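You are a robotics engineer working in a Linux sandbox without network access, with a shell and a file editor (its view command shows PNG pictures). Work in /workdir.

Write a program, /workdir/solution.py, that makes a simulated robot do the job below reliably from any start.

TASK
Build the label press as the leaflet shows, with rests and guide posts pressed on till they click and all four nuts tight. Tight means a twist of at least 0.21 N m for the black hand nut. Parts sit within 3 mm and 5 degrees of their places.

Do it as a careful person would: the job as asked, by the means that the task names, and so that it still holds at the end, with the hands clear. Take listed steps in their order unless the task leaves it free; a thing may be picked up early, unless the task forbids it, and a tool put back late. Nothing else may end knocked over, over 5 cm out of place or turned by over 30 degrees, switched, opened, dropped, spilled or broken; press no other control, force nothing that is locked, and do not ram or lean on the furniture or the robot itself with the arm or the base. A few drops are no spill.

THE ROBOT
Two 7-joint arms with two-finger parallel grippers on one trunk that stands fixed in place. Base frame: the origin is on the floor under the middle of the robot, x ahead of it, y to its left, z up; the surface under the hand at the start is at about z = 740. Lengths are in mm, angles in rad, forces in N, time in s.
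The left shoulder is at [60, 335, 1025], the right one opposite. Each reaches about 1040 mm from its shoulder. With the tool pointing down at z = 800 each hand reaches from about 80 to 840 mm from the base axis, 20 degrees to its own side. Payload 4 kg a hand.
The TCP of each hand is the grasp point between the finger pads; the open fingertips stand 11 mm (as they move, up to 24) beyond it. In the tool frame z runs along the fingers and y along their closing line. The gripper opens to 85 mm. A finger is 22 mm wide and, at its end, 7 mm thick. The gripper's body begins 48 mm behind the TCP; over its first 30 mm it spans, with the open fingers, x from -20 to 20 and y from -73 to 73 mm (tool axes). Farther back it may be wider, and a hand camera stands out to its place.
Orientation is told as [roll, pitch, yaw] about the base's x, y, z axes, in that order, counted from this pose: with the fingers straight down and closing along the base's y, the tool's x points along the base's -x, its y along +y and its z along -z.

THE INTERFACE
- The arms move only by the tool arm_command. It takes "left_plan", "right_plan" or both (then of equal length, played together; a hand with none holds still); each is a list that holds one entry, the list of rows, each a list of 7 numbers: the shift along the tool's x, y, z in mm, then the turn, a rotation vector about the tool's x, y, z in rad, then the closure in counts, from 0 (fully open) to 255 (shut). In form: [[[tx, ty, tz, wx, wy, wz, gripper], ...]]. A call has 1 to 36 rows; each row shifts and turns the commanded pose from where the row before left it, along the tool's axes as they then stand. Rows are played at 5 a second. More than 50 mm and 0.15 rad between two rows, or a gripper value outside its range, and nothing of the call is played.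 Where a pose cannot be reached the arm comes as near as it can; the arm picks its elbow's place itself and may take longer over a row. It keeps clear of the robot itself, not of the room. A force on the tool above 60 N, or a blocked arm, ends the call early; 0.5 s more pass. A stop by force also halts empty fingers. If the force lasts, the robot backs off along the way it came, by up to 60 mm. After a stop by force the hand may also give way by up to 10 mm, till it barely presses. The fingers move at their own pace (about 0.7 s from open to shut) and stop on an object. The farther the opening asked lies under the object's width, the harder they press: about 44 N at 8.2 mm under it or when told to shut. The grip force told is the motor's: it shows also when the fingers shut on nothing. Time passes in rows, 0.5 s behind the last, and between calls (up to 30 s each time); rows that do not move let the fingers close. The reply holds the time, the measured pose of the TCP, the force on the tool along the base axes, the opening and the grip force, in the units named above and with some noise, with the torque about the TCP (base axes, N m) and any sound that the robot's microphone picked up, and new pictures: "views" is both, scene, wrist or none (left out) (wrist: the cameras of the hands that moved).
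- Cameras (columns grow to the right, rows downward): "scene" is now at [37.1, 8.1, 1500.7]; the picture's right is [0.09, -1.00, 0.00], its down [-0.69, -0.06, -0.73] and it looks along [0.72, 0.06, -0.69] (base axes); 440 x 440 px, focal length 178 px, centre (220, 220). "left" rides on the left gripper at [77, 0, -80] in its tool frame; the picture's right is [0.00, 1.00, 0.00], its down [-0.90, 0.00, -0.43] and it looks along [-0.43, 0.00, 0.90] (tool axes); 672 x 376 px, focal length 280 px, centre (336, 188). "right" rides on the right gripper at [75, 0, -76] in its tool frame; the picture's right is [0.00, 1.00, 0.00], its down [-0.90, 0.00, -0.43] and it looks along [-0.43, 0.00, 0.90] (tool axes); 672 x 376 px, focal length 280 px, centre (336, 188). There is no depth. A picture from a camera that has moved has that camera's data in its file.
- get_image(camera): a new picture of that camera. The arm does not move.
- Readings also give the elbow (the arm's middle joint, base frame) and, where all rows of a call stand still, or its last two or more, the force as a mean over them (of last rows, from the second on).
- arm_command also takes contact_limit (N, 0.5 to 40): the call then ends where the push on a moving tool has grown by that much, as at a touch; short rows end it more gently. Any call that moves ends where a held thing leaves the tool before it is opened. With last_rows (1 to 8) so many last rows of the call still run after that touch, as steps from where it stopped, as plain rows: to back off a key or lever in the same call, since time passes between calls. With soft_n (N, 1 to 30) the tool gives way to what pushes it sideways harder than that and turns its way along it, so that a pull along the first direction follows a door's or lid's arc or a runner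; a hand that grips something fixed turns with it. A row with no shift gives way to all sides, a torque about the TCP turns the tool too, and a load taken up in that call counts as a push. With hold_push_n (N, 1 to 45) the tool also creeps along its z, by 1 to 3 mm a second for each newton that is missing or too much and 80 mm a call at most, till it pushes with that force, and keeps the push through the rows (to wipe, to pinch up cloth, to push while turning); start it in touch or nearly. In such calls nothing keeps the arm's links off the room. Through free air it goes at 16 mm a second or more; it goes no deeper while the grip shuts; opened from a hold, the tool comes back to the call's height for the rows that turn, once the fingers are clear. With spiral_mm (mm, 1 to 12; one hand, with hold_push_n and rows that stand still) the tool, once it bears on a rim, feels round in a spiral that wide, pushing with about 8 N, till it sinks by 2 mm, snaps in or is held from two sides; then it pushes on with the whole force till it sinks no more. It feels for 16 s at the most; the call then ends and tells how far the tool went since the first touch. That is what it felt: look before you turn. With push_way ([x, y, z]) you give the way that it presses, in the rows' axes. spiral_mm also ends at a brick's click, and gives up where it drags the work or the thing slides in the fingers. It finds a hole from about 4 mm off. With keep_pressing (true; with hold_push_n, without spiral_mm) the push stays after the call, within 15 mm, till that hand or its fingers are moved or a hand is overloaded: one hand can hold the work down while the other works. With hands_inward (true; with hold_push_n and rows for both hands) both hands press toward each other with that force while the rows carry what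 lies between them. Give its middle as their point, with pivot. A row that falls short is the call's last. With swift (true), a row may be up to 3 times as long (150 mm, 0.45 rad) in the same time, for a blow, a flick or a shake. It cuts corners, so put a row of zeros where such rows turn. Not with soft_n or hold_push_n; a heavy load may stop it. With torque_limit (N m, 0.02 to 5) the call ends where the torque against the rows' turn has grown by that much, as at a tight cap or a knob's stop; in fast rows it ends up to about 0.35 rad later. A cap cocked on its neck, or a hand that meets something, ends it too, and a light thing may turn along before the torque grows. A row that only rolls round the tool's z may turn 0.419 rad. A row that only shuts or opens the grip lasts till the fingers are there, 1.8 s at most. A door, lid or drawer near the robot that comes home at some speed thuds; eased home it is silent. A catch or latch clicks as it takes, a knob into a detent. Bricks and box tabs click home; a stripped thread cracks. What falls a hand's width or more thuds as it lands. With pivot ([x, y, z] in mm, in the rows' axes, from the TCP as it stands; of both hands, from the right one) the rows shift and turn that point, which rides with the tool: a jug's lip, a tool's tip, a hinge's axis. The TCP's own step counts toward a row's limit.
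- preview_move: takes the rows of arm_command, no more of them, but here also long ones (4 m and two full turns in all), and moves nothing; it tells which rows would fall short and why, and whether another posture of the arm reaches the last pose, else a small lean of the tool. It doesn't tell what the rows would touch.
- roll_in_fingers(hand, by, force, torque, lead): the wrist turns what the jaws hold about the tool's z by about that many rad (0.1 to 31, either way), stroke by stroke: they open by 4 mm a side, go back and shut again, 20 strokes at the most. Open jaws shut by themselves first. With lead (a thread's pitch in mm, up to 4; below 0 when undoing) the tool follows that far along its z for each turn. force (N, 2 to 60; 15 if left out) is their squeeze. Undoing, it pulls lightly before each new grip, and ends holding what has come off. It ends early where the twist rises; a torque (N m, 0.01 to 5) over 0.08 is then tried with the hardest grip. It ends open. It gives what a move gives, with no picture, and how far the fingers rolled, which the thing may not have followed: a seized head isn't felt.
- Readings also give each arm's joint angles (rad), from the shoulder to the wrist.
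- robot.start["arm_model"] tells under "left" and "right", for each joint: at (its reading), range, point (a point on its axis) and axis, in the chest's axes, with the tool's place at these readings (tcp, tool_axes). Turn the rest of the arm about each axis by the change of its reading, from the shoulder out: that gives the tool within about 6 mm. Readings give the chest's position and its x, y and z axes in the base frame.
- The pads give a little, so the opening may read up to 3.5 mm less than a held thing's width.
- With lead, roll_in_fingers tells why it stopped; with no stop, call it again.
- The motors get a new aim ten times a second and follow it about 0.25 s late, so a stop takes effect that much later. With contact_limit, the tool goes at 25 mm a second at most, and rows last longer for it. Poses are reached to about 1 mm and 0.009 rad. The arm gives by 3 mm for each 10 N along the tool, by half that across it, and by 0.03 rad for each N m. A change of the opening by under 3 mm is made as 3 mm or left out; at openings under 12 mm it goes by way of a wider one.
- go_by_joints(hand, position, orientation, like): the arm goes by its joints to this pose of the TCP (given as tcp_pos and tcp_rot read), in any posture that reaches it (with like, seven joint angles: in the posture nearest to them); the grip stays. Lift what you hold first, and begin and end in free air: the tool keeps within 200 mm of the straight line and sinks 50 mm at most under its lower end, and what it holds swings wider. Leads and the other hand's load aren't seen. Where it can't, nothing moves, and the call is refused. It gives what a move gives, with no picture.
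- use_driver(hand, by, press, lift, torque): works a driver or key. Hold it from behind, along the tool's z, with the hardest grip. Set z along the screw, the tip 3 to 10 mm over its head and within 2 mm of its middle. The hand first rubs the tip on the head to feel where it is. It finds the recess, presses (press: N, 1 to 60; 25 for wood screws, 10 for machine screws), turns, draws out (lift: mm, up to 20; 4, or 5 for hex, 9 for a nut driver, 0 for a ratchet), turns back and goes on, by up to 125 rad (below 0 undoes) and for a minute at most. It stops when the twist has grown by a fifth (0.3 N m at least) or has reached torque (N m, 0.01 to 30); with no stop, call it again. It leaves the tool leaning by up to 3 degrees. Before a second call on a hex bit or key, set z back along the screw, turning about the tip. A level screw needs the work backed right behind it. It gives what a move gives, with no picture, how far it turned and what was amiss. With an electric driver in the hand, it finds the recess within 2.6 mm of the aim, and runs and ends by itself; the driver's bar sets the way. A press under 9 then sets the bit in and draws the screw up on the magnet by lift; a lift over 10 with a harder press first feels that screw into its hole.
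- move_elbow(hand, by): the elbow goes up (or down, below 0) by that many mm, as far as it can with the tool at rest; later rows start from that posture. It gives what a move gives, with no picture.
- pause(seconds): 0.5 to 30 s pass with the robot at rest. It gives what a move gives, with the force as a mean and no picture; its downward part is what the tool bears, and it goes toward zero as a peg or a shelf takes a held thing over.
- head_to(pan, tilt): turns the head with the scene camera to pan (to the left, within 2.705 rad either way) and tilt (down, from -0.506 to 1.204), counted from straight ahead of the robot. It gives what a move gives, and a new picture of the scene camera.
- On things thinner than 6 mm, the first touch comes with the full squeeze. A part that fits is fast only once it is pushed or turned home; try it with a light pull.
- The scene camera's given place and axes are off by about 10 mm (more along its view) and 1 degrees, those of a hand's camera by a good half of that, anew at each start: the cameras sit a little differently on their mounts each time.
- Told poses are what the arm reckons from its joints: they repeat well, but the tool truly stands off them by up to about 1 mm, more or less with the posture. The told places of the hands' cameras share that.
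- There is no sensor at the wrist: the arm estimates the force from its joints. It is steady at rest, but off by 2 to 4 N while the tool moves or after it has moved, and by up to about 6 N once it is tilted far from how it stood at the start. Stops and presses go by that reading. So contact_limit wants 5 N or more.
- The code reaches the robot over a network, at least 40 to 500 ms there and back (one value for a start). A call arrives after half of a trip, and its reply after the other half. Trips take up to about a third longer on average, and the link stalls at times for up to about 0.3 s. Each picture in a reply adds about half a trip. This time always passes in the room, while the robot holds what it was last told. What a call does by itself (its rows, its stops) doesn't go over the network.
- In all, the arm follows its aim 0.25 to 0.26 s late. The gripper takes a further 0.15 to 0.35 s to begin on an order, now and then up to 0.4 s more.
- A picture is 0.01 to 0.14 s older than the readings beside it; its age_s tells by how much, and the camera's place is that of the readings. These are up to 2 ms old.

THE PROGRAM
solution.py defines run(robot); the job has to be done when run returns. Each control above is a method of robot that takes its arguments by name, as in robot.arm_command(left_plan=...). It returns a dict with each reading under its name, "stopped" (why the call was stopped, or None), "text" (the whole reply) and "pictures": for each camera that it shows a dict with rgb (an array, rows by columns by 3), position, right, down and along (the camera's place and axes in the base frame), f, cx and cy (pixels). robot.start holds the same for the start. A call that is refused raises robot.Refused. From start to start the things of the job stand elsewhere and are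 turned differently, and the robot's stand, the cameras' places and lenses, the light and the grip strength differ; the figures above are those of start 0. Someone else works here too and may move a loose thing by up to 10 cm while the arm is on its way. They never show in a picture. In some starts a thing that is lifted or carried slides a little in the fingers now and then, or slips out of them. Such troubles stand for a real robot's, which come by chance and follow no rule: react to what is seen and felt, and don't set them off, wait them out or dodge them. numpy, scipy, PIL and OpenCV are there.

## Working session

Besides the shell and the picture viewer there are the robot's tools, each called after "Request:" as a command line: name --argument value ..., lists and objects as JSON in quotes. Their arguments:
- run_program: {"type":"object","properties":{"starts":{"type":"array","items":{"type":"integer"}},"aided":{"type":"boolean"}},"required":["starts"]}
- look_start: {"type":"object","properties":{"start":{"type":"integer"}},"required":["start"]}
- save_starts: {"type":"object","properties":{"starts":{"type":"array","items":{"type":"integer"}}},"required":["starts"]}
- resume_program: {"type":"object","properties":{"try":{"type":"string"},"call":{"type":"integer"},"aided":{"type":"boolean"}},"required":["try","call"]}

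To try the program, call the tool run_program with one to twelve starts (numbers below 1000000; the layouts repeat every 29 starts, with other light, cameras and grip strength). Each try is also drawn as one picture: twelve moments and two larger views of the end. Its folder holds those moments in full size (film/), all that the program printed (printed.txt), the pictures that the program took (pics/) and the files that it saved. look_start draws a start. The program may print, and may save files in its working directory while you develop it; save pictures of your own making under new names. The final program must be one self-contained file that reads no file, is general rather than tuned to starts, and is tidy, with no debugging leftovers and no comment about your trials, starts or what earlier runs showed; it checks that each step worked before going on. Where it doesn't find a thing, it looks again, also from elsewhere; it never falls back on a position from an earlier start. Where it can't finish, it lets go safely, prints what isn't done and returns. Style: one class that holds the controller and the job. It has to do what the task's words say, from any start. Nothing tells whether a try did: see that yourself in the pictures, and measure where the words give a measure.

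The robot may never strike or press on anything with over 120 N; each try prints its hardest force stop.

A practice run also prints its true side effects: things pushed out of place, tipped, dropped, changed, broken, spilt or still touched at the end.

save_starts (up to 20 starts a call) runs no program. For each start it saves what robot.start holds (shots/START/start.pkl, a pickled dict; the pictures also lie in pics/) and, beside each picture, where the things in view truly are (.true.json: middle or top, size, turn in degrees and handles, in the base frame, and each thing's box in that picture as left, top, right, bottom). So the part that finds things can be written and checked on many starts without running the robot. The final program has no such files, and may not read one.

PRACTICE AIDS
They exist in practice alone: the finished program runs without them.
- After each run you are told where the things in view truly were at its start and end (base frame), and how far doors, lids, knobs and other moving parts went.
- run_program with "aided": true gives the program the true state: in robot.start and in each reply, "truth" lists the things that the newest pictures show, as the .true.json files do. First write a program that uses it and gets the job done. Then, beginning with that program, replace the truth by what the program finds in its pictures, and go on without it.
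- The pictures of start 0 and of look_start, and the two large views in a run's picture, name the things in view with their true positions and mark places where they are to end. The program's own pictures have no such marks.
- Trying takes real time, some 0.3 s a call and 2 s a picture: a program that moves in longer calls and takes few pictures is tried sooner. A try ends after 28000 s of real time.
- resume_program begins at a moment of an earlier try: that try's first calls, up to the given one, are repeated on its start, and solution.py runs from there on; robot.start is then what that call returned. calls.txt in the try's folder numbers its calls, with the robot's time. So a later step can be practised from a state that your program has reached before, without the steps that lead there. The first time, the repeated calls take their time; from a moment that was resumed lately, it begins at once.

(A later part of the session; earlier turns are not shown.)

```bash
cd /workdir && cat src/f_arm.py src/g_ctl.py src/h_1_look.py
```

```text
# ---------------------------------------------------------------- reach and ways

SIDE = {"left": 1, "right": -1}
WRIST = 309.5                        # from the TCP back to the wrist's centre
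REACH = 718.0                        # from the shoulder to the wrist's centre
LEAN = rad(25)                       # at this lean the hand's camera looks straight down
LEANS = (LEAN, rad(35), rad(12))
HOVER = 75.0
CLEARANCE = 14.0


def heading_of(tool):
    return np.arctan2(tool[0, 1], -tool[1, 1])


def from_shoulder(hand, point):
    return point - np.array([60, 335 * SIDE[hand], 1025])


def bearing(hand, point):
    x, y, _ = from_shoulder(hand, point)
    return np.arctan2(y, x)


def stretch(hand, tool):
    """How far the wrist stands from the shoulder; infinite beyond the last joint's range."""
    wrist = carry(tool, (0, 0, -WRIST))
    twisted = abs(heading_of(tool) - bearing(hand, wrist)) > rad(150)
    return np.inf if twisted else norm(from_shoulder(hand, wrist))


def within_reach(hand, tool, reach=REACH):
    """The tool pose, drawn level toward the shoulder as far as is needed."""
    arm = from_shoulder(hand, carry(tool, (0, 0, -WRIST)))
    share = np.sqrt(reach ** 2 - arm[2] ** 2) / norm(arm[:2])
    return shifted(tool, arm * (1, 1, 0) * min(0, share - 1))


def between(start, goal, share):
    """A tool pose on the way from start to goal; the heading never passes the back."""
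    a, b = heading_of(start), heading_of(goal)
    first, last = flat(0, 0, 0, -a) @ start, flat(0, 0, 0, -b) @ goal
    turned = first @ pose(turn=share * turn_of(inverse(first) @ last))
    turned = flat(0, 0, 0, a + share * (b - a)) @ turned
    return pose((start + share * (goal - start))[:3, 3], turned[:3, :3])


def way(start, goal, step):
    """Tool poses, one for each row, at most step mm apart; quick ways begin and end slowly."""
    turn = sum(norm(turn_of(inverse(between(start, goal, s)) @ between(start, goal, s + 0.25)))
               for s in (0, 0.25, 0.5, 0.75))
    count = int(np.ceil(max(norm((goal - start)[:3, 3]) / step, turn / 0.13) - 1e-3))
    sizes = np.ones(count) if step < 10 or count == 0 else np.array([0.4, *np.ones(count), 0.3])
    return [between(start, goal, share) for share in np.cumsum(sizes) / max(sizes.sum(), 1)]


def points_of(things):
    return np.vstack([carry(frame, surface_of(form)) for form, frame in things])


def skimming(tools, load, things):
    """The tool poses, each at the height where the load's points pass clear over the things."""
    def cells(points):
        return tuple(np.clip((points[:, :2] + (0, 800)) // 4, 0, 399).astype(int).T)

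    points, ground = points_of(things), np.full((400, 400), TABLE)
    np.maximum.at(ground, cells(points), points[:, 2])
    ground = cv2.dilate(ground, np.ones((9, 9)))
    heights = np.array([tool[2, 3] + CLEARANCE + (ground[cells(moved)] - moved[:, 2]).max()
                        for tool in tools for moved in [carry(tool, load)]])
    rows_apart = np.abs(np.subtract.outer(*[np.arange(len(tools))] * 2))
    heights = (heights - 24 * np.maximum(rows_apart - 1, 0)).max(1)
    return [raised(tool, height - tool[2, 3]) for tool, height in zip(tools, heights)]


# ---------------------------------------------------------------- grips

def closure_for(opening):
    return float(np.interp(opening, (0, 18.4, 35.2, 52.4, 68.3, 85), (255, 200, 150, 100, 50, 0)))


def grip_pose(grip, lean):
    """The tool's pose in a part's frame."""
    x, y, z, heading, width = grip
    tool = tool_pose((0, 0, 0), heading, lean)
    behind = np.interp(lean, (0, rad(20)), (11, 4))
    corner = carry(flat(x, y, z, heading), (-behind, 0, 0))
    return shifted(tool, corner - carry(tool, (-11, 0, fingertip(width))))


def level_grips(form, frame, lean, new_lean):
    """Grips with a level closing line across a part that lies in any way: the tool's pose, the
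    width, and how far off the middle it is. The fingers stay over the part's underside, also
    when they have swung to the new lean."""
    points, middle = carry(frame, surface_of(body_of(form))), carry(frame, middle_of(form))
    axes = frame[:3, :3].T
    if form.period == ROUND and abs(axes[2, 2]) > 0.99:
        headings = np.arange(-4, 5) * rad(30)
    else:
        axes = [axes[2], np.cross(axes[2], (0, 0, 1))] if form.period == ROUND else axes
        headings = [np.arctan2(sign * x, -sign * y) for x, y, z in axes for sign in (-1, 1)
                    if abs(z) < np.hypot(x, y)]
    for heading, aside in product(headings, (0, -0.15, 0.15, -0.3, 0.3)):
        level = flat(*middle, heading)
        along, across, heights = carry(inverse(level), points).T
        width, off = np.ptp(across), aside * np.ptp(along)
        if width < 70:
            heights = heights[np.abs(along - off) < 11]
            tool = tool_pose(carry(level, (off, 0, (heights.min() + heights.max()) / 2)), heading, lean)
            tool = tool @ pose((0, 0, 5 - fingertip(width)))
            for each in (new_lean, lean):
                up = tool[:3, :3] @ tool_pose(middle, heading, each)[2, :3]
                corners = carry(tool, [(x, 0, fingertip(width)) for x in (-11, 11)])
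                tool = shifted(tool, up * max(0, (points @ up).min() + 2 - (corners @ up).min()))
            yield tool, width, abs(aside)


def awkwardness(hand, tool, opening, obstacles):
    """The cost of a tool pose: infinite out of reach or too close to the obstacle points."""
    far = max(stretch(hand, tool), stretch(hand, raised(tool, 40)))
    if far > REACH or lowest(hand_shape(round(opening)), tool) < TABLE + 0.5:
        return np.inf
    camera_high = tilt_of(tool) > rad(139) and tool[2, 0] > -0.1
    within = 55 + opening / 2 if camera_high else 320
    near = obstacles[np.square(obstacles - tool[:3, 3]).sum(1) < within ** 2]
    room = distance_to(hand_shape(round(opening)), tool, near)
    return (np.inf if room < 1 else 3 * max(0, 8 - room) + 0.2 * max(0, far - 690)
            + 4 * abs(heading_of(tool) - bearing(hand, tool[:3, 3])))


def best_turn(hand, form, frame, tool_in_part, opening, obstacles):
    """Of the turns that leave a part the same, the best for this hand: (cost, turn)."""
    turns = [flat(0, 0, 0, turn) for turn in np.arange(0, 2 * np.pi - 0.01, form.period)]
    costs = [awkwardness(hand, frame @ turn @ tool_in_part, opening, obstacles) for turn in turns]
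    return min(costs), turns[np.argmin(costs)]


def cheapest(plans):
    return min((plan for plan in plans if plan and plan.cost < np.inf),
               key=lambda plan: plan.cost, default=None)


def camera_pose(picture):
    axes = np.array([picture["right"], picture["down"], picture["along"]]).T
    return pose(picture["position"], Rotation.from_matrix(axes).as_matrix())


# ---------------------------------------------------------------- the controller and the job

FINGERS_DOWN = np.diag([-1.0, 1.0, -1.0])


class PressBuilder:
    """Drives the two arms and builds the press. A loose part has a frame, a fitted one a place
    on the board, a missing one neither. What does not work out raises RuntimeError."""

    def __init__(self, robot):
        self.robot = robot
        self.reading = robot.start
        self.aim = {hand: self.tool(hand) for hand in SIDE}
        self.closure = {hand: 0.0 for hand in SIDE}
        self.mount = {hand: inverse(self.tool(hand)) @ camera_pose(robot.start["pictures"][hand])
                      for hand in SIDE}
        self.offset = {hand: np.eye(4) for hand in SIDE}
        self.board = self.board_home = None
        self.edge = np.inf
        self.parts = [SimpleNamespace(form=form, frame=None, place=None, last=None, fallen=False)
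                      for form in PARTS for _ in range(form.count)]
        self.held = None
        self.clicked = False

    # ------------------------------------------------------------ moving

    def tool(self, hand):
        turn = Rotation.from_euler("xyz", self.reading[hand + "_tcp_rot"]).as_matrix()
        return pose(self.reading[hand + "_tcp_pos"], turn @ FINGERS_DOWN)

    def opening(self, hand):
        return self.reading[hand + "_opening"]

    def call(self, control, **arguments):
        """Works a control; gives why it stopped early, or an empty text."""
        self.reading = getattr(self.robot, control)(**arguments)
        self.clicked |= bool(re.search(r"heard:.*(snap|click)", self.reading["text"]))
        return self.reading["stopped"] or ""

    def play(self, ways, **options):
        """Takes each hand through its tool poses, one a row; gives why it stopped early."""
        stopped = ""
        for first in range(0, max(len(poses) for poses in ways.values()), 36):
            plans = {}
            for hand, poses in ways.items():
                poses = [self.aim[hand], *poses[first:first + 36]]
                steps = [inverse(a) @ b for a, b in zip(poses, poses[1:])]
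                plans[hand + "_plan"] = [[[*step[:3, 3].tolist(), *turn_of(step).tolist(),
                                           self.closure[hand]] for step in steps]]
            stopped = self.call("arm_command", **plans, **options)
            for hand, poses in ways.items():
                self.aim[hand] = poses[first:first + 36][-1]
                if stopped or not alike(self.tool(hand), self.aim[hand], 15, 0.1):
                    self.aim[hand] = self.tool(hand)
            if self.held and ("left the tool" in stopped or not self.grips(self.held)):
                plan, self.held = self.held, None
                self.lose(plan.part, self.tool(plan.hand) @ plan.held)
                raise RuntimeError(f"the {plan.part.form.name} slipped out of the fingers")
            if stopped:
                break
        return stopped

    def move(self, hand, *goals, step=42.0, **options):
        poses = [self.aim[hand]]
        for goal in goals:
            poses += way(poses[-1], goal, step)
        poses = [within_reach(hand, tool) for tool in poses[1:] + poses[-1:]]
        return self.play({hand: poses}, **options)

    def touch(self, hand, goal, limit, step=1.5):
        """Goes toward the goal till it meets that force; gives the height that is left."""
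        self.aim[hand] = self.tool(hand)
        self.move(hand, goal, step=step, contact_limit=limit)
        return self.tool(hand)[2, 3] - goal[2, 3]

    def travel(self, hand, goal):
        """Goes up clear of everything, across, and down to the goal."""
        ends = [raised(end, max(0, 870 - end[2, 3])) for end in (self.aim[hand], goal)]
        if self.move(hand, *ends, goal):
            raise RuntimeError(f"the {hand} arm met something on its way")

    def set_jaws(self, hand, opening):
        self.closure[hand] = closure_for(opening)
        self.play({hand: [self.aim[hand]]})

    def home(self, hand):
        return tool_pose((490, 530 * SIDE[hand], 980), 0, LEAN)

    def park(self, *hands):
        for hand in hands:
            if not alike(self.aim[hand], self.home(hand), 30, 0.2):
                self.travel(hand, self.home(hand))

    def go_over(self, hand, goal):
        """Brings an empty hand to the goal, open, with the other one out of the way."""
        self.park(*(other for other in SIDE if other != hand))
        self.closure[hand] = 0.0
        self.travel(hand, goal)

    def settle(self, hand):
        """Takes the arm to its usual posture, with the camera riding on top of the hand."""
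        goal = self.home(hand)
        angles = Rotation.from_matrix(goal[:3, :3] @ FINGERS_DOWN).as_euler("xyz")
        self.call("go_by_joints", hand=hand, position=goal[:3, 3].tolist(),
                  orientation=angles.tolist(), like=[0, 0.4, 0, 1.8, 0, 0.5, 0])
        self.aim[hand] = self.tool(hand)

    # ------------------------------------------------------------ looking

    def look(self, hand):
        picture = self.robot.get_image(camera=hand)["pictures"][hand]
        told = camera_pose(picture)
        return SimpleNamespace(
            image=cv2.GaussianBlur(picture["rgb"].astype(np.float32), (0, 0), 0.6),
            f=picture["f"], centre=np.array([picture["cx"], picture["cy"]]) - 0.5, grain=4.0,
            told=told, camera=told @ self.offset[hand], tool=self.tool(hand),
            opening=self.opening(hand), tensor=None, masks=None)

    def look_at(self, hand, target, distance, heading=0.0, lean=LEAN):
        """Looks at the target with the hand's camera, or from as near to there as it can."""
        tool = tool_pose((0, 0, 0), heading, lean)
        tool = shifted(tool, target - carry(tool @ self.mount[hand], (0, 0, distance)))
        self.go_over(hand, within_reach(hand, raised(tool, max(0, 848 - tool[2, 3])), REACH - 10))
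        return self.look(hand)

    def look_round(self, point):
        """Close views of a point from above and from three sides."""
        hand = "left" if point[1] > 0 else "right"
        return [self.look_at(hand, point, 220, bearing(hand, point) + rad(heading), rad(lean))
                for heading, lean in ((-65, 55), (0, 25), (0, 0), (65, 55))]

    def loose(self, form=None):
        return [part for part in self.parts
                if part.frame is not None and (form is None or part.form is form)]

    def fitted(self):
        return [part for part in self.parts if part.place is not None]

    def filled(self, place):
        return any(alike(part.place, place, 1, 1) for part in self.fitted())

    def missing(self):
        return [part for part in self.parts if part.frame is None and part.place is None
                and not (self.held and self.held.part is part)]

    def things(self, but=None):
        """The board and all the known parts, each as (shape, pose)."""
        poses = [(part, self.board @ part.place) for part in self.fitted()]
        poses += [(part, part.frame) for part in self.loose()]
        if self.held:
            poses.append((self.held.part, self.tool(self.held.hand) @ self.held.held))
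        return [(BOARD, self.board)] + [(part.form, frame) for part, frame in poses
                                        if part is not but]

    def lose(self, part, frame, fallen=True):
        """Notes that a part is somewhere near the frame; a fallen one may lie in any way."""
        part.frame, part.last, part.fallen = None, frame[:3, 3], fallen

    def take_in(self, view, wanted=None):
        """Brings the poses of the loose parts up to date; the wanted one has to show."""
        for part in self.loose():
            others = self.things(but=part)
            if part is wanted or shows_whole(view, part.form, part.frame, others):
                share, frame = confirm(view, part.form, part.frame, 7, others, 0.62)
                if share:
                    part.frame = frame
                elif part is wanted or colour_share(view, part.form, part.frame, others) < 0.15:
                    self.lose(part, part.frame, fallen=False)
        for form in PARTS:
            parts = [part for part in self.missing() if part.form is form and not part.fallen]
            for frame in detect(view, form, self.things()) if parts else ():
                if parts and not any(overlap((form, frame), thing) for thing in self.things()):
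                    parts.pop(0).frame = frame

    def look_closely(self, part, point):
        """Makes out from several sides whether, and how, a missing part lies near a point."""
        frame = detect_fallen(self.look_round(point), part.form, point, self.things())
        if frame is not None:
            part.frame, part.fallen = frame, False

    def find(self, part):
        """Looks for a missing part, first where it last was, then all over the table."""
        spots = [(x, y, TABLE) for x in (620, 820) for y in (-520, -340, -120, 120, 340, 520)]
        if part.last is not None:
            spots = [part.last] + sorted(spots, key=lambda spot: norm(spot - part.last))
        for closely in (True,) if part.fallen else (False, True):
            for spot in spots:
                hand = "left" if spot[1] > 0 else "right"
                view = self.look_at(hand, spot, 290, -0.4 * SIDE[hand] * closely)
                self.take_in(view)
                if closely:
                    others = lookalikes(view, part.form, self.things())
                    peaks = colour_peaks(view, part.form, TABLE, others)[:3]
                    for peak in sorted(peaks, key=lambda peak: norm(peak[:3, 3] - spots[0])):
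                        if part.frame is None:
                            self.look_closely(part, peak[:3, 3] + (0, 0, 15))
                if part.frame is not None:
                    return
        raise RuntimeError(f"a {part.form.name} cannot be found")

    def calibrate(self, hand):
        """Finds the board, and from several views of it how the camera truly sits on the hand."""
        side = SIDE[hand]
        for x, y in ((770, 0), (680, 0), (770, 150), (770, -150)):
            view = self.look_at(hand, (x, y, BOARD_TOP), 290, rad(-15) * side)
            board = detect_board(view)
            if board is not None:
                break
        else:
            raise RuntimeError("the board cannot be found")
        views, matches = [], []
        for ahead, distance, heading, lean in ((0, 0, 0, 0), (-30, 200, -70, 25), (0, 220, 20, 45),
                                               (-40, 190, -30, 8), (0, 190, -20, 30)):
            if distance:
                view = self.look_at(hand, board[:3, 3] + (ahead, 0, 0), distance,
                                    rad(heading) * side, rad(lean))
            frame, share, _ = sight_board(view, board, (-0.02, 0, 0.02))
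            if share > 0.8:
                views.append(view)
                matches.append(match_edges(view, BOARD, frame, (), 1.5))
                self.offset[hand], board = solve_mount(views, matches, on_table(board))
        if len(views) < 3:
            raise RuntimeError(f"the {hand} camera could not be calibrated")
        self.board = self.board_home = on_table(board)

    def survey(self):
        """Finds the board, the table's edge and the parts."""
        for hand in SIDE:
            self.settle(hand)
        for hand, side in SIDE.items():
            self.calibrate(hand)
            for x, y, heading in ((600, 60, -20), (620, 360, 0), (810, 330, 0)):
                view = self.look_at(hand, (x, y * side, TABLE), 290, rad(heading) * side)
                self.take_in(view)
                if x < 700:
                    self.edge = min(self.edge, table_edge(view))

    def see_board(self, view, others=(), reach=12):
        """The board's pose as this view shows it, with all that is fitted to it."""
        press = merged([(BOARD, np.zeros(3))]
                       + [(part.form, part.place[:3, 3]) for part in self.fitted()])
        spread = (3, 3, 1, 0.004, 0.004, 0.02)
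        frame, share, count = fit([view], press, self.board, spread, others, (6, 4, 3, 2, 1.5))
        if share < 0.6:
            turned = [self.board @ flat(0, 0, 0, turn)
                      for turn in np.arange(-reach // 4, reach // 4 + 1) * 0.015]
            frame = search(view, press, turned, reach, others)
            frame, share, count = fit([view], press, frame, spread, others)
        if share < 0.5 or count < 40:
            raise RuntimeError("the board is not where it was")
        self.board = on_table(frame)
        return frame
```

```bash
cd /workdir && cat src/h_2_hands.py src/h_3_job.py
```

```text
    # ------------------------------------------------------------ picking up and setting down
    # A plan has the part, the hand, the width gripped, the opening to come with, and the tool's
    # pose in the part's frame; once the part is taken, held is the part's pose in the tool's.

    def obstacles(self, form, frame, but=None):
        """The points around a part's pose that the hand might meet."""
        points = points_of(self.things(but))
        return points[(points[:, 2] > lowest(form, frame) + 1) & (norm(points - frame[:3, 3]) < 320)]

    def plan(self, part, goal, leans=LEANS):
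        """The best plan to bring an upright part to the goal, or None."""
        form, plans = part.form, []
        here, there = (self.obstacles(form, frame, part) for frame in (part.frame, goal))
        for hand, grip, lean in product(SIDE, form.grips, leans):
            tool, width = grip_pose(grip, lean), grip[4]
            drop, goal_turn = best_turn(hand, form, goal, tool, width + 8, there)
            for gap in (16, 9) if drop < np.inf else ():
                pick, turn = best_turn(hand, form, part.frame, tool, width + gap, here)
                plans.append(SimpleNamespace(
                    cost=pick + drop + 16 - gap + 8 * abs(lean - leans[0]) + 0.03 * width,
                    part=part, hand=hand, width=width, opening=width + gap, tool=turn @ tool,
                    goal_turn=goal_turn @ inverse(turn)))
        return cheapest(plans)

    def pick(self, plan):
        """Looks at the part from above and takes it; tells whether the hand now holds it."""
        hand, part, before = plan.hand, plan.part, plan.part.frame
        for height in np.arange(HOVER, 200, 25):
            lookout = raised(before @ plan.tool, height)
            edges = carry(inverse(lookout @ self.mount[hand]) @ before, part.form.edges[:, :3])
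            if (np.abs(edges[:, :2]) < edges[:, 2:] * (1.05, 0.55)).all():
                break
        self.go_over(hand, lookout)
        self.take_in(self.look(hand), part)
        return (not self.missing() and alike(before, part.frame, 12, 0.3)
                and awkwardness(hand, part.frame @ plan.tool, plan.opening,
                                self.obstacles(part.form, part.frame, part)) < np.inf
                and self.grasp(plan))

    def come_down(self, hand, tool, opening):
        """Brings the open fingers down round something; tells whether they got there."""
        self.aim[hand], self.closure[hand] = self.tool(hand), closure_for(opening)
        return not self.move(hand, raised(tool, 40)) and self.touch(hand, tool, 10, 4) < 3

    def grasp(self, plan):
        hand, part = plan.hand, plan.part
        if self.come_down(hand, part.frame @ plan.tool, plan.opening):
            self.set_jaws(hand, 0)
            if self.grips(plan):
                plan.held = inverse(self.tool(hand)) @ part.frame
                self.held, part.frame = plan, None
                return True
        self.let_go(hand, plan.opening)
        self.lose(part, part.frame)
        return False

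    def grips(self, plan):
        return 0.7 * plan.width < self.opening(plan.hand) < plan.width + 4

    def let_go(self, hand, opening, height=HOVER):
        self.held = None
        self.set_jaws(hand, opening)
        self.move(hand, raised(self.aim[hand], height))

    def bring(self, plan, frame):
        """Carries the held part to a pose, just high enough to pass over everything."""
        hand = plan.hand
        start, goal = self.aim[hand], frame @ inverse(plan.held)
        load = points_of([(plan.part.form, plan.held), (hand_shape(round(plan.width)), np.eye(4))])
        across = skimming([within_reach(hand, tool) for tool in (start, *way(start, goal, 24))],
                          load, self.things(but=plan.part))
        tools = way(start, across[0], 20) + across[1:] + way(across[-1], goal, 20) + [goal]
        if self.play({hand: [within_reach(hand, tool) for tool in tools]}):
            raise RuntimeError(f"the {plan.part.form.name} met something on its way")

    def put_down(self, plan, spot):
        """Sets the held part down on the table."""
        self.bring(plan, raised(spot, CLEARANCE))
        self.take_in(self.look(plan.hand))
        left = self.touch(plan.hand, raised(spot, -4) @ inverse(plan.held), 8, 2) - 4
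        self.let_go(plan.hand, plan.opening)
        plan.part.frame = spot
        if abs(left) > 3 or tilt_of(spot) > 0.1:
            self.lose(plan.part, spot)

    def free_spots(self, part, near, stances, keep_clear=(), room=35):
        """Poses on the table with room around them for a part, the nearest first."""
        things = self.things(but=part) + list(keep_clear)
        places = [(x, y) for x in range(560, 860, 25) for y in range(-500, 501, 25)]
        for place, stance in product(sorted(places, key=lambda at: norm(at - near[:2])), stances):
            spot = pose((*place, 0), stance[:3, :3])
            spot = raised(spot, TABLE - lowest(part.form, spot))
            points = carry(spot, surface_of(part.form)[::5])
            if points[:, 0].min() > self.edge + 35 and all(
                    distance_to(*thing, points) > room for thing in things):
                yield spot

    def set_aside(self, part, near, keep_clear=(), suits=None):
        """Moves a loose part to the nearest spot that suits; tells whether there is one."""
        stances = [flat(0, 0, 0, yaw) for yaw in np.arange(0, part.form.period - 0.01, QUARTER)]
        for spot in islice(self.free_spots(part, near, stances, keep_clear), 300):
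            plan = (suits is None or suits(spot)) and self.plan(part, spot)
            if plan:
                if self.pick(plan):
                    self.put_down(plan, spot @ plan.goal_turn)
                return True
        return False

    def take(self, form, goal, leans):
        """Picks up a part of this kind that can be brought to the goal; gives the plan.
        One that no hand can bring there directly is first set down within reach."""
        def suits(spot):
            return self.plan(SimpleNamespace(form=form, frame=spot), goal, leans)

        for _ in range(8):
            self.account_for_parts()
            parts = sorted(self.loose(form), key=lambda part: norm((part.frame - goal)[:2, 3]))
            parts = [part for part in parts if lowest(form, part.frame) > TABLE + 5] or parts
            plan = cheapest(self.plan(part, goal, leans) for part in parts)
            if plan and self.pick(plan):
                return plan
            if not plan and not any(self.set_aside(part, goal[:3, 3], (), suits) for part in parts):
                self.stand_up(parts[0])
        raise RuntimeError(f"a {form.name} could not be picked up")

    # ------------------------------------------------------------ parts that have fallen

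    def plan_turn(self, part, lean, new_lean):
        """The best plan to take a part at one lean and set it down at another, or None."""
        form, plans = part.form, []
        here = self.obstacles(form, part.frame, part)
        for hand, gap, (tool, width, aside) in product(
                SIDE, (14, 8), level_grips(form, part.frame, lean, new_lean)):
            held = inverse(tool) @ part.frame
            stance = tool_pose((0, 0, 0), 0, new_lean) @ held
            if lean == new_lean or stance[2, 2] > part.frame[2, 2] + 0.5:
                height = carry(stance, middle_of(form))[2] - lowest(form, stance)
                plans.append(SimpleNamespace(
                    cost=awkwardness(hand, tool, width + gap, here) - gap + 30 * aside + height,
                    part=part, hand=hand, width=width, opening=width + gap, tool=inverse(held),
                    stances=[flat(0, 0, 0, rad(turn)) @ stance for turn in (0, -80, 80)]))
        for plan in sorted((plan for plan in plans if plan.cost < np.inf), key=lambda p: p.cost):
            near = np.array([610, 335 * SIDE[plan.hand]])
            for plan.spot in islice(self.free_spots(part, near, plan.stances, room=50), 30):
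                if awkwardness(plan.hand, plan.spot @ plan.tool, plan.opening,
                               self.obstacles(form, plan.spot, part)) < np.inf:
                    return plan
        return None

    def stand_up(self, part):
        """Gives a part a quarter turn toward upright. If it leans or lies too awkwardly for
        that, just lays it down in the open, or else takes a neighbour out of the way."""
        plan = None
        if alike(part.frame, levelled(part.form, part.frame), 1, 0.01):
            plan = cheapest(self.plan_turn(part, *rad(leans)) for leans in ((-25, 65), (65, -25)))
        plan = plan or cheapest(self.plan_turn(part, lean, lean) for lean in (*LEANS, rad(50), 0))
        if not plan:
            return self.make_room(part)
        self.go_over(plan.hand, raised(part.frame @ plan.tool, HOVER))
        if self.grasp(plan):
            self.put_down(plan, plan.spot)
            self.lose(part, plan.spot)
        self.park(plan.hand)
        self.settle(plan.hand)

    def make_room(self, part):
        """Sets aside the nearest of the loose parts that stand close to this one."""
        def gap(other):
            return distance_to(part.form, part.frame, points_of([(other.form, other.frame)]))

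        for other in sorted(self.loose(), key=gap):
            if (other is not part and gap(other) < 30 and tilt_of(other.frame) < 0.05
                    and self.set_aside(other, other.frame[:3, 3])):
                return
        self.lose(part, part.frame)
        raise RuntimeError(f"a {part.form.name} lies where it cannot be gripped")

    def account_for_parts(self):
        """Finds the parts that are missing and stands up those that have fallen over."""
        for _ in range(len(self.parts) + 8):
            toppled = [part for part in self.loose()
                       if tilt_of(part.frame) > (0.05 if part.form.tumbles else 0.6)]
            if self.missing():
                self.find(self.missing()[0])
            elif toppled:
                self.stand_up(toppled[0])
            else:
                return
        raise RuntimeError("a part keeps falling over")

    # ------------------------------------------------------------ sliding the board

    def handle(self, hand, goal):
        """How a hand holds the board by a guide post or its bare pin: pose on the board, width."""
        place = pose((-70, 105.5 * SIDE[hand], 0))
        grips = ([(x, 0, 4, 0, 19) for x in (0, -5, -10)] if self.filled(place)
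                 else [(0, 0, 2.5, 0, 10)])
        points = carry(inverse(self.board), self.obstacles(POST, self.board @ place))
        points = points[norm(points[:, :2] - place[:2, 3]) > 11]
        plan = cheapest(
            SimpleNamespace(hand=hand, tool=tool, width=grip[4], cost=-grip[0] + sum(
                awkwardness(hand, board @ tool, grip[4] + 14, carry(board, points))
                for board in (self.board, goal)))
            for grip, lean, turn in product(grips, rad([25, 35, 45]), np.arange(-8, 9) * ROUND)
            for tool in [place @ flat(0, 0, 0, turn) @ grip_pose(grip, lean)])
        if not plan:
            raise RuntimeError("the board cannot be reached")
        return plan

    def lane(self, goal, count=6):
        """The board's poses on its way to the goal."""
        return [flat(*(self.board + share * (goal - self.board))[:3, 3],
                     (1 - share) * yaw_of(self.board) + share * yaw_of(goal))
                for share in np.linspace(0, 1, count)]

    def in_the_way(self, goal):
        """The loose parts that the board would meet, or come to stand too close to."""
        return [part for part in self.loose() if any(
            distance_to(BOARD, board, carry(part.frame, surface_of(part.form))) < room
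            for board, room in zip(self.lane(goal), (-2, 6, 6, 6, 6, 25)))
            and lowest(part.form, part.frame) < BOARD_TOP - 5]

    def slide_board(self, goal):
        """Slides the board over the table with both hands, unless its way proves not to be free."""
        plans = {hand: self.handle(hand, goal) for hand in SIDE}
        tools = {}
        self.park("right")
        for hand, plan in plans.items():
            self.closure[hand] = 0.0
            self.travel(hand, raised(self.board @ plan.tool, HOVER))
            view = self.look(hand)
            tools[hand] = self.see_board(view) @ plan.tool
            self.take_in(view)
        if self.missing() or self.in_the_way(goal):
            return
        if not all(self.come_down(hand, tools[hand], plan.width + 14) for hand, plan in plans.items()):
            raise RuntimeError("the board cannot be gripped")
        self.closure = {hand: closure_for(0) for hand in SIDE}
        self.play({hand: [self.aim[hand]] for hand in SIDE})
        if not all(self.grips(plan) for plan in plans.values()):
            raise RuntimeError("the board cannot be gripped")
        start, ahead = self.board, (goal - self.board)[:3, 3]
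        goal = shifted(goal, 3 * ahead / max(norm(ahead), 3))      # the arms give a little
        count = int(norm(ahead) / 8 + abs(yaw_of(goal) - yaw_of(start)) / 0.04) + 3
        self.play({hand: [board @ inverse(start) @ self.aim[hand] for board in self.lane(goal, count)]
                   for hand in SIDE})
        self.board = on_table(self.tool("left") @ inverse(plans["left"].tool))
        self.closure = {hand: closure_for(plans[hand].width + 14) for hand in SIDE}
        self.play({hand: [self.aim[hand]] for hand in SIDE})
        self.play({hand: [raised(self.aim[hand], z) for z in (10, 40, 75, 100)] for hand in SIDE})
        self.see_board(self.look("left"))

    def move_board(self, goals):
        """Clears the way to the one of the goals that takes least, and slides the board there."""
        for _ in range(12):
            self.account_for_parts()
            if any(alike(self.board, goal, 5, 0.04) for goal in goals):
                return
            goal = min(goals, key=lambda goal: len(self.in_the_way(goal)))
            parts = self.in_the_way(goal)
            if not parts:
                self.slide_board(goal)
            elif not self.set_aside(parts[0], parts[0].frame[:3, 3],
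                                    [(BOARD, board) for board in self.lane(goal)]):
                self.stand_up(parts[0])
        raise RuntimeError("the board could not be moved")

    def draw_board_near(self, form, goal, leans):
        """Keeps the board where the step can be done and its feet stay well on the table.
        The nuts need it close by, since they are turned with the hand straight down."""
        least, best, most = (105, 130, 500) if form.clicks or form is PLATEN else (92, 99, 140)
        if not (least < self.board[0, 3] - self.edge < most
                and self.plan(SimpleNamespace(form=form, frame=goal), goal, leans)):
            self.move_board([flat(self.edge + best, y, BOARD_TOP) for y in (0, 10, -10)])

    # ------------------------------------------------------------ fitting the parts

    def see_held(self, view, plan):
        """Measures how the part sits in the fingers."""
        form, frame = plan.part.form, view.tool @ plan.held
        about = flat(*carry(view.tool, (0, 0, 15))[:2], frame[2, 3], heading_of(view.tool))
        spread = (2, 2, 1.5, *np.array([2, 2, 6]) * 1e-4 * radius_of(form))
        frame, share, _ = fit([view], form, frame, spread, (), (6, 4, 3, 2, 1.5), about)
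        if share < 0.45:
            raise RuntimeError(f"the {form.name} is not in the fingers as it should be")
        plan.held = inverse(view.tool) @ frame
        return frame

    def line_up(self, plan, place, height):
        """Holds the part over its place on the board; gives the tool's pose with the part home."""
        hand, form = plan.hand, plan.part.form
        for _ in range(3):
            view = self.look(hand)
            held = self.see_held(view, plan)
            seat = self.see_board(view, [(form, held)]) @ place @ plan.goal_turn
            seat = flat(*seat[:3, 3], yaw_of(held if form.period == ROUND else seat))
            tool = seat @ inverse(plan.held)
            self.aim[hand] = view.tool
            if alike(seat, raised(held, seat[2, 3] - held[2, 3]), 3, 0.03):
                break
            self.move(hand, raised(tool, height))
        return tool

    def put_on(self, plan, place, entry):
        """Sets the held part onto its pins or studs; gives the tool's pose with the part home.
        A part with holes that comes down on their tips feels round for them."""
        hand, form = plan.hand, plan.part.form
        limit, deepest, enough = 15, -3, 0.6 * (entry if form.clicks else min(entry, 8))
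        if form is NUT:
            limit, deepest, enough = 7, entry - 7, entry - 2
        for _ in range(3):
            tool = self.line_up(plan, place, entry + 12)
            self.move(hand, raised(tool, entry + 4), step=8)
            if self.touch(hand, raised(tool, deepest), limit) + deepest > enough and form is not BAR:
                self.play({hand: [self.aim[hand]] * 5}, hold_push_n=max(8, limit - 3), spiral_mm=3,
                          push_way=(-self.tool(hand)[2, :3]).tolist())
                self.aim[hand] = self.tool(hand)
            if self.tool(hand)[2, 3] - tool[2, 3] < enough or form is NUT:
                return tool
            self.move(hand, raised(tool, entry + 12), step=8)
        raise RuntimeError(f"the {form.name} would not go on")

    def press_on(self, plan, tool):
        """Lets go of a rest or post and presses it down with the fingertips till it clicks."""
        hand = plan.hand
        top = carry(tool @ plan.held, (0, 0, plan.part.form.rods[:, 4].max()))
        press = shifted(tool, top - carry(tool, (-8, 0, fingertip(0))))
        self.let_go(hand, plan.width + 8, 45)
        for force in (26, 33, 40):
            if not self.clicked:
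                self.set_jaws(hand, 0)
                self.move(hand, raised(press, 12))
                self.touch(hand, raised(press, -18), force)
                self.move(hand, raised(press, 30))
        return self.clicked

    def tighten(self, plan, tool):
        """Screws the held nut down till the twist has twice risen to well over what is asked."""
        hand, turned, stops = plan.hand, 0.0, 0
        self.held = None
        while stops < 2 and turned < 100:
            before = self.reading[hand + "_joint angles"][6]
            stops += "rose to the torque" in self.call(
                "roll_in_fingers", hand=hand, by=31, lead=1.25, torque=0.42 if turned < 55 else 0.3)
            rolled = re.search(r"fingers rolled: (\S+)", self.reading["text"])
            turned += max(float(rolled[1]) if rolled else 0, 5)
            self.aim[hand], self.closure[hand] = self.tool(hand), closure_for(self.opening(hand))
            back = SIDE[hand] * (before - self.reading[hand + "_joint angles"][6])
            self.play({hand: [self.aim[hand] @ flat(0, 0, 0, turn)
                              for turn in np.linspace(0, back, int(abs(back) / 0.35) + 2)]})
            self.move(hand, pose([*self.aim[hand][:2, 3], tool[2, 3] + 3], tool[:3, :3]), step=4)
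        return stops > 0

    def sits(self, hand, form, place):
        """Whether the pictures show a part in its place; in doubt, from several sides."""
        views = [self.look(hand)]
        for _ in range(2):
            seat = self.see_board(views[0], [(form, self.board @ place)]) @ place
            frame, share, _ = fit(views, form, seat, (2, 2, 2, 0.02, 0.02, 0.02), self.things())
            if share > 0.6 and alike(seat, frame, 3, rad(4)):
                return True
            if len(views) == 1:
                views = self.look_round(seat[:3, 3])
        return False

    def fit_part(self, form, place, entry):
        """One step of the leaflet. A nut has to come tight, a rest or post has to click, and
        any other part has to show in its place."""
        if self.filled(place):
            return
        leans, reached = ((0.0,), raised(place, entry)) if form is NUT else (LEANS, place)
        self.account_for_parts()
        self.draw_board_near(form, self.board @ reached, leans)
        plan = self.take(form, self.board @ reached, leans)
        hand, part = plan.hand, plan.part
        self.bring(plan, raised(self.board @ place @ plan.goal_turn, entry + 12))
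        self.clicked = False
        tool = self.put_on(plan, place, entry)
        self.lose(part, self.board @ place)
        fasten = self.tighten if form is NUT else self.press_on if form.clicks else None
        if fasten and fasten(plan, tool):
            part.place = place
        self.let_go(hand, max(plan.width + 8, self.opening(hand)), (tool - self.aim[hand])[2, 3] + HOVER)
        self.set_jaws(hand, 85)
        if fasten:
            self.see_board(self.look(hand))
        elif self.sits(hand, form, place):
            part.place = place
        if part.place is None:
            raise RuntimeError(f"the {form.name} does not sit in its place")

    # ------------------------------------------------------------ the whole job

    def clear_hands(self):
        """Sets down what is held, and takes both hands up and away."""
        for hand in SIDE:
            self.aim[hand] = self.tool(hand)
        if self.held:
            plan = self.held
            now = self.tool(plan.hand) @ plan.held
            for spot in self.free_spots(plan.part, now[:3, 3], [now]):
                if awkwardness(plan.hand, spot @ inverse(plan.held), plan.opening,
                               self.obstacles(plan.part.form, spot, plan.part)) < np.inf:
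                    self.put_down(plan, spot)
                    self.lose(plan.part, spot)
                    break
        for hand in SIDE:
            if self.aim[hand][2, 3] < 900:
                self.let_go(hand, self.opening(hand) + 10, 50)
        self.park(*SIDE)

    def attempt(self, step):
        """Does a step; after a mishap it clears the hands, looks at the board and tries again."""
        for number in range(6):
            try:
                if number:
                    self.clear_hands()
                if number and self.board is not None:
                    self.see_board(self.look_at("left", self.board[:3, 3], 290, rad(-20)), (), 110)
                return step()
            except (RuntimeError, self.robot.Refused) as error:
                trouble = error
        raise trouble

    def steps(self):
        return [("look over the table", self.survey),
                *((f"fit a {form.name}", partial(self.fit_part, form, pose(place), entry))
                  for form, place, entry in STEPS),
                ("slide the press back", lambda: self.move_board([self.board_home]))]

    def build(self):
        steps = self.steps()
        try:
            while steps:
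                self.attempt(steps[0][1])
                steps.pop(0)
            print("The press is built.")
        except Exception as error:
            print(f"Stopped: {error}. Not done: {', '.join(name for name, _ in steps)}.")
        try:
            self.attempt(self.clear_hands)
        except Exception as error:
            print(f"The hands could not be taken clear: {error}.")


def run(robot):
    PressBuilder(robot).build()
```

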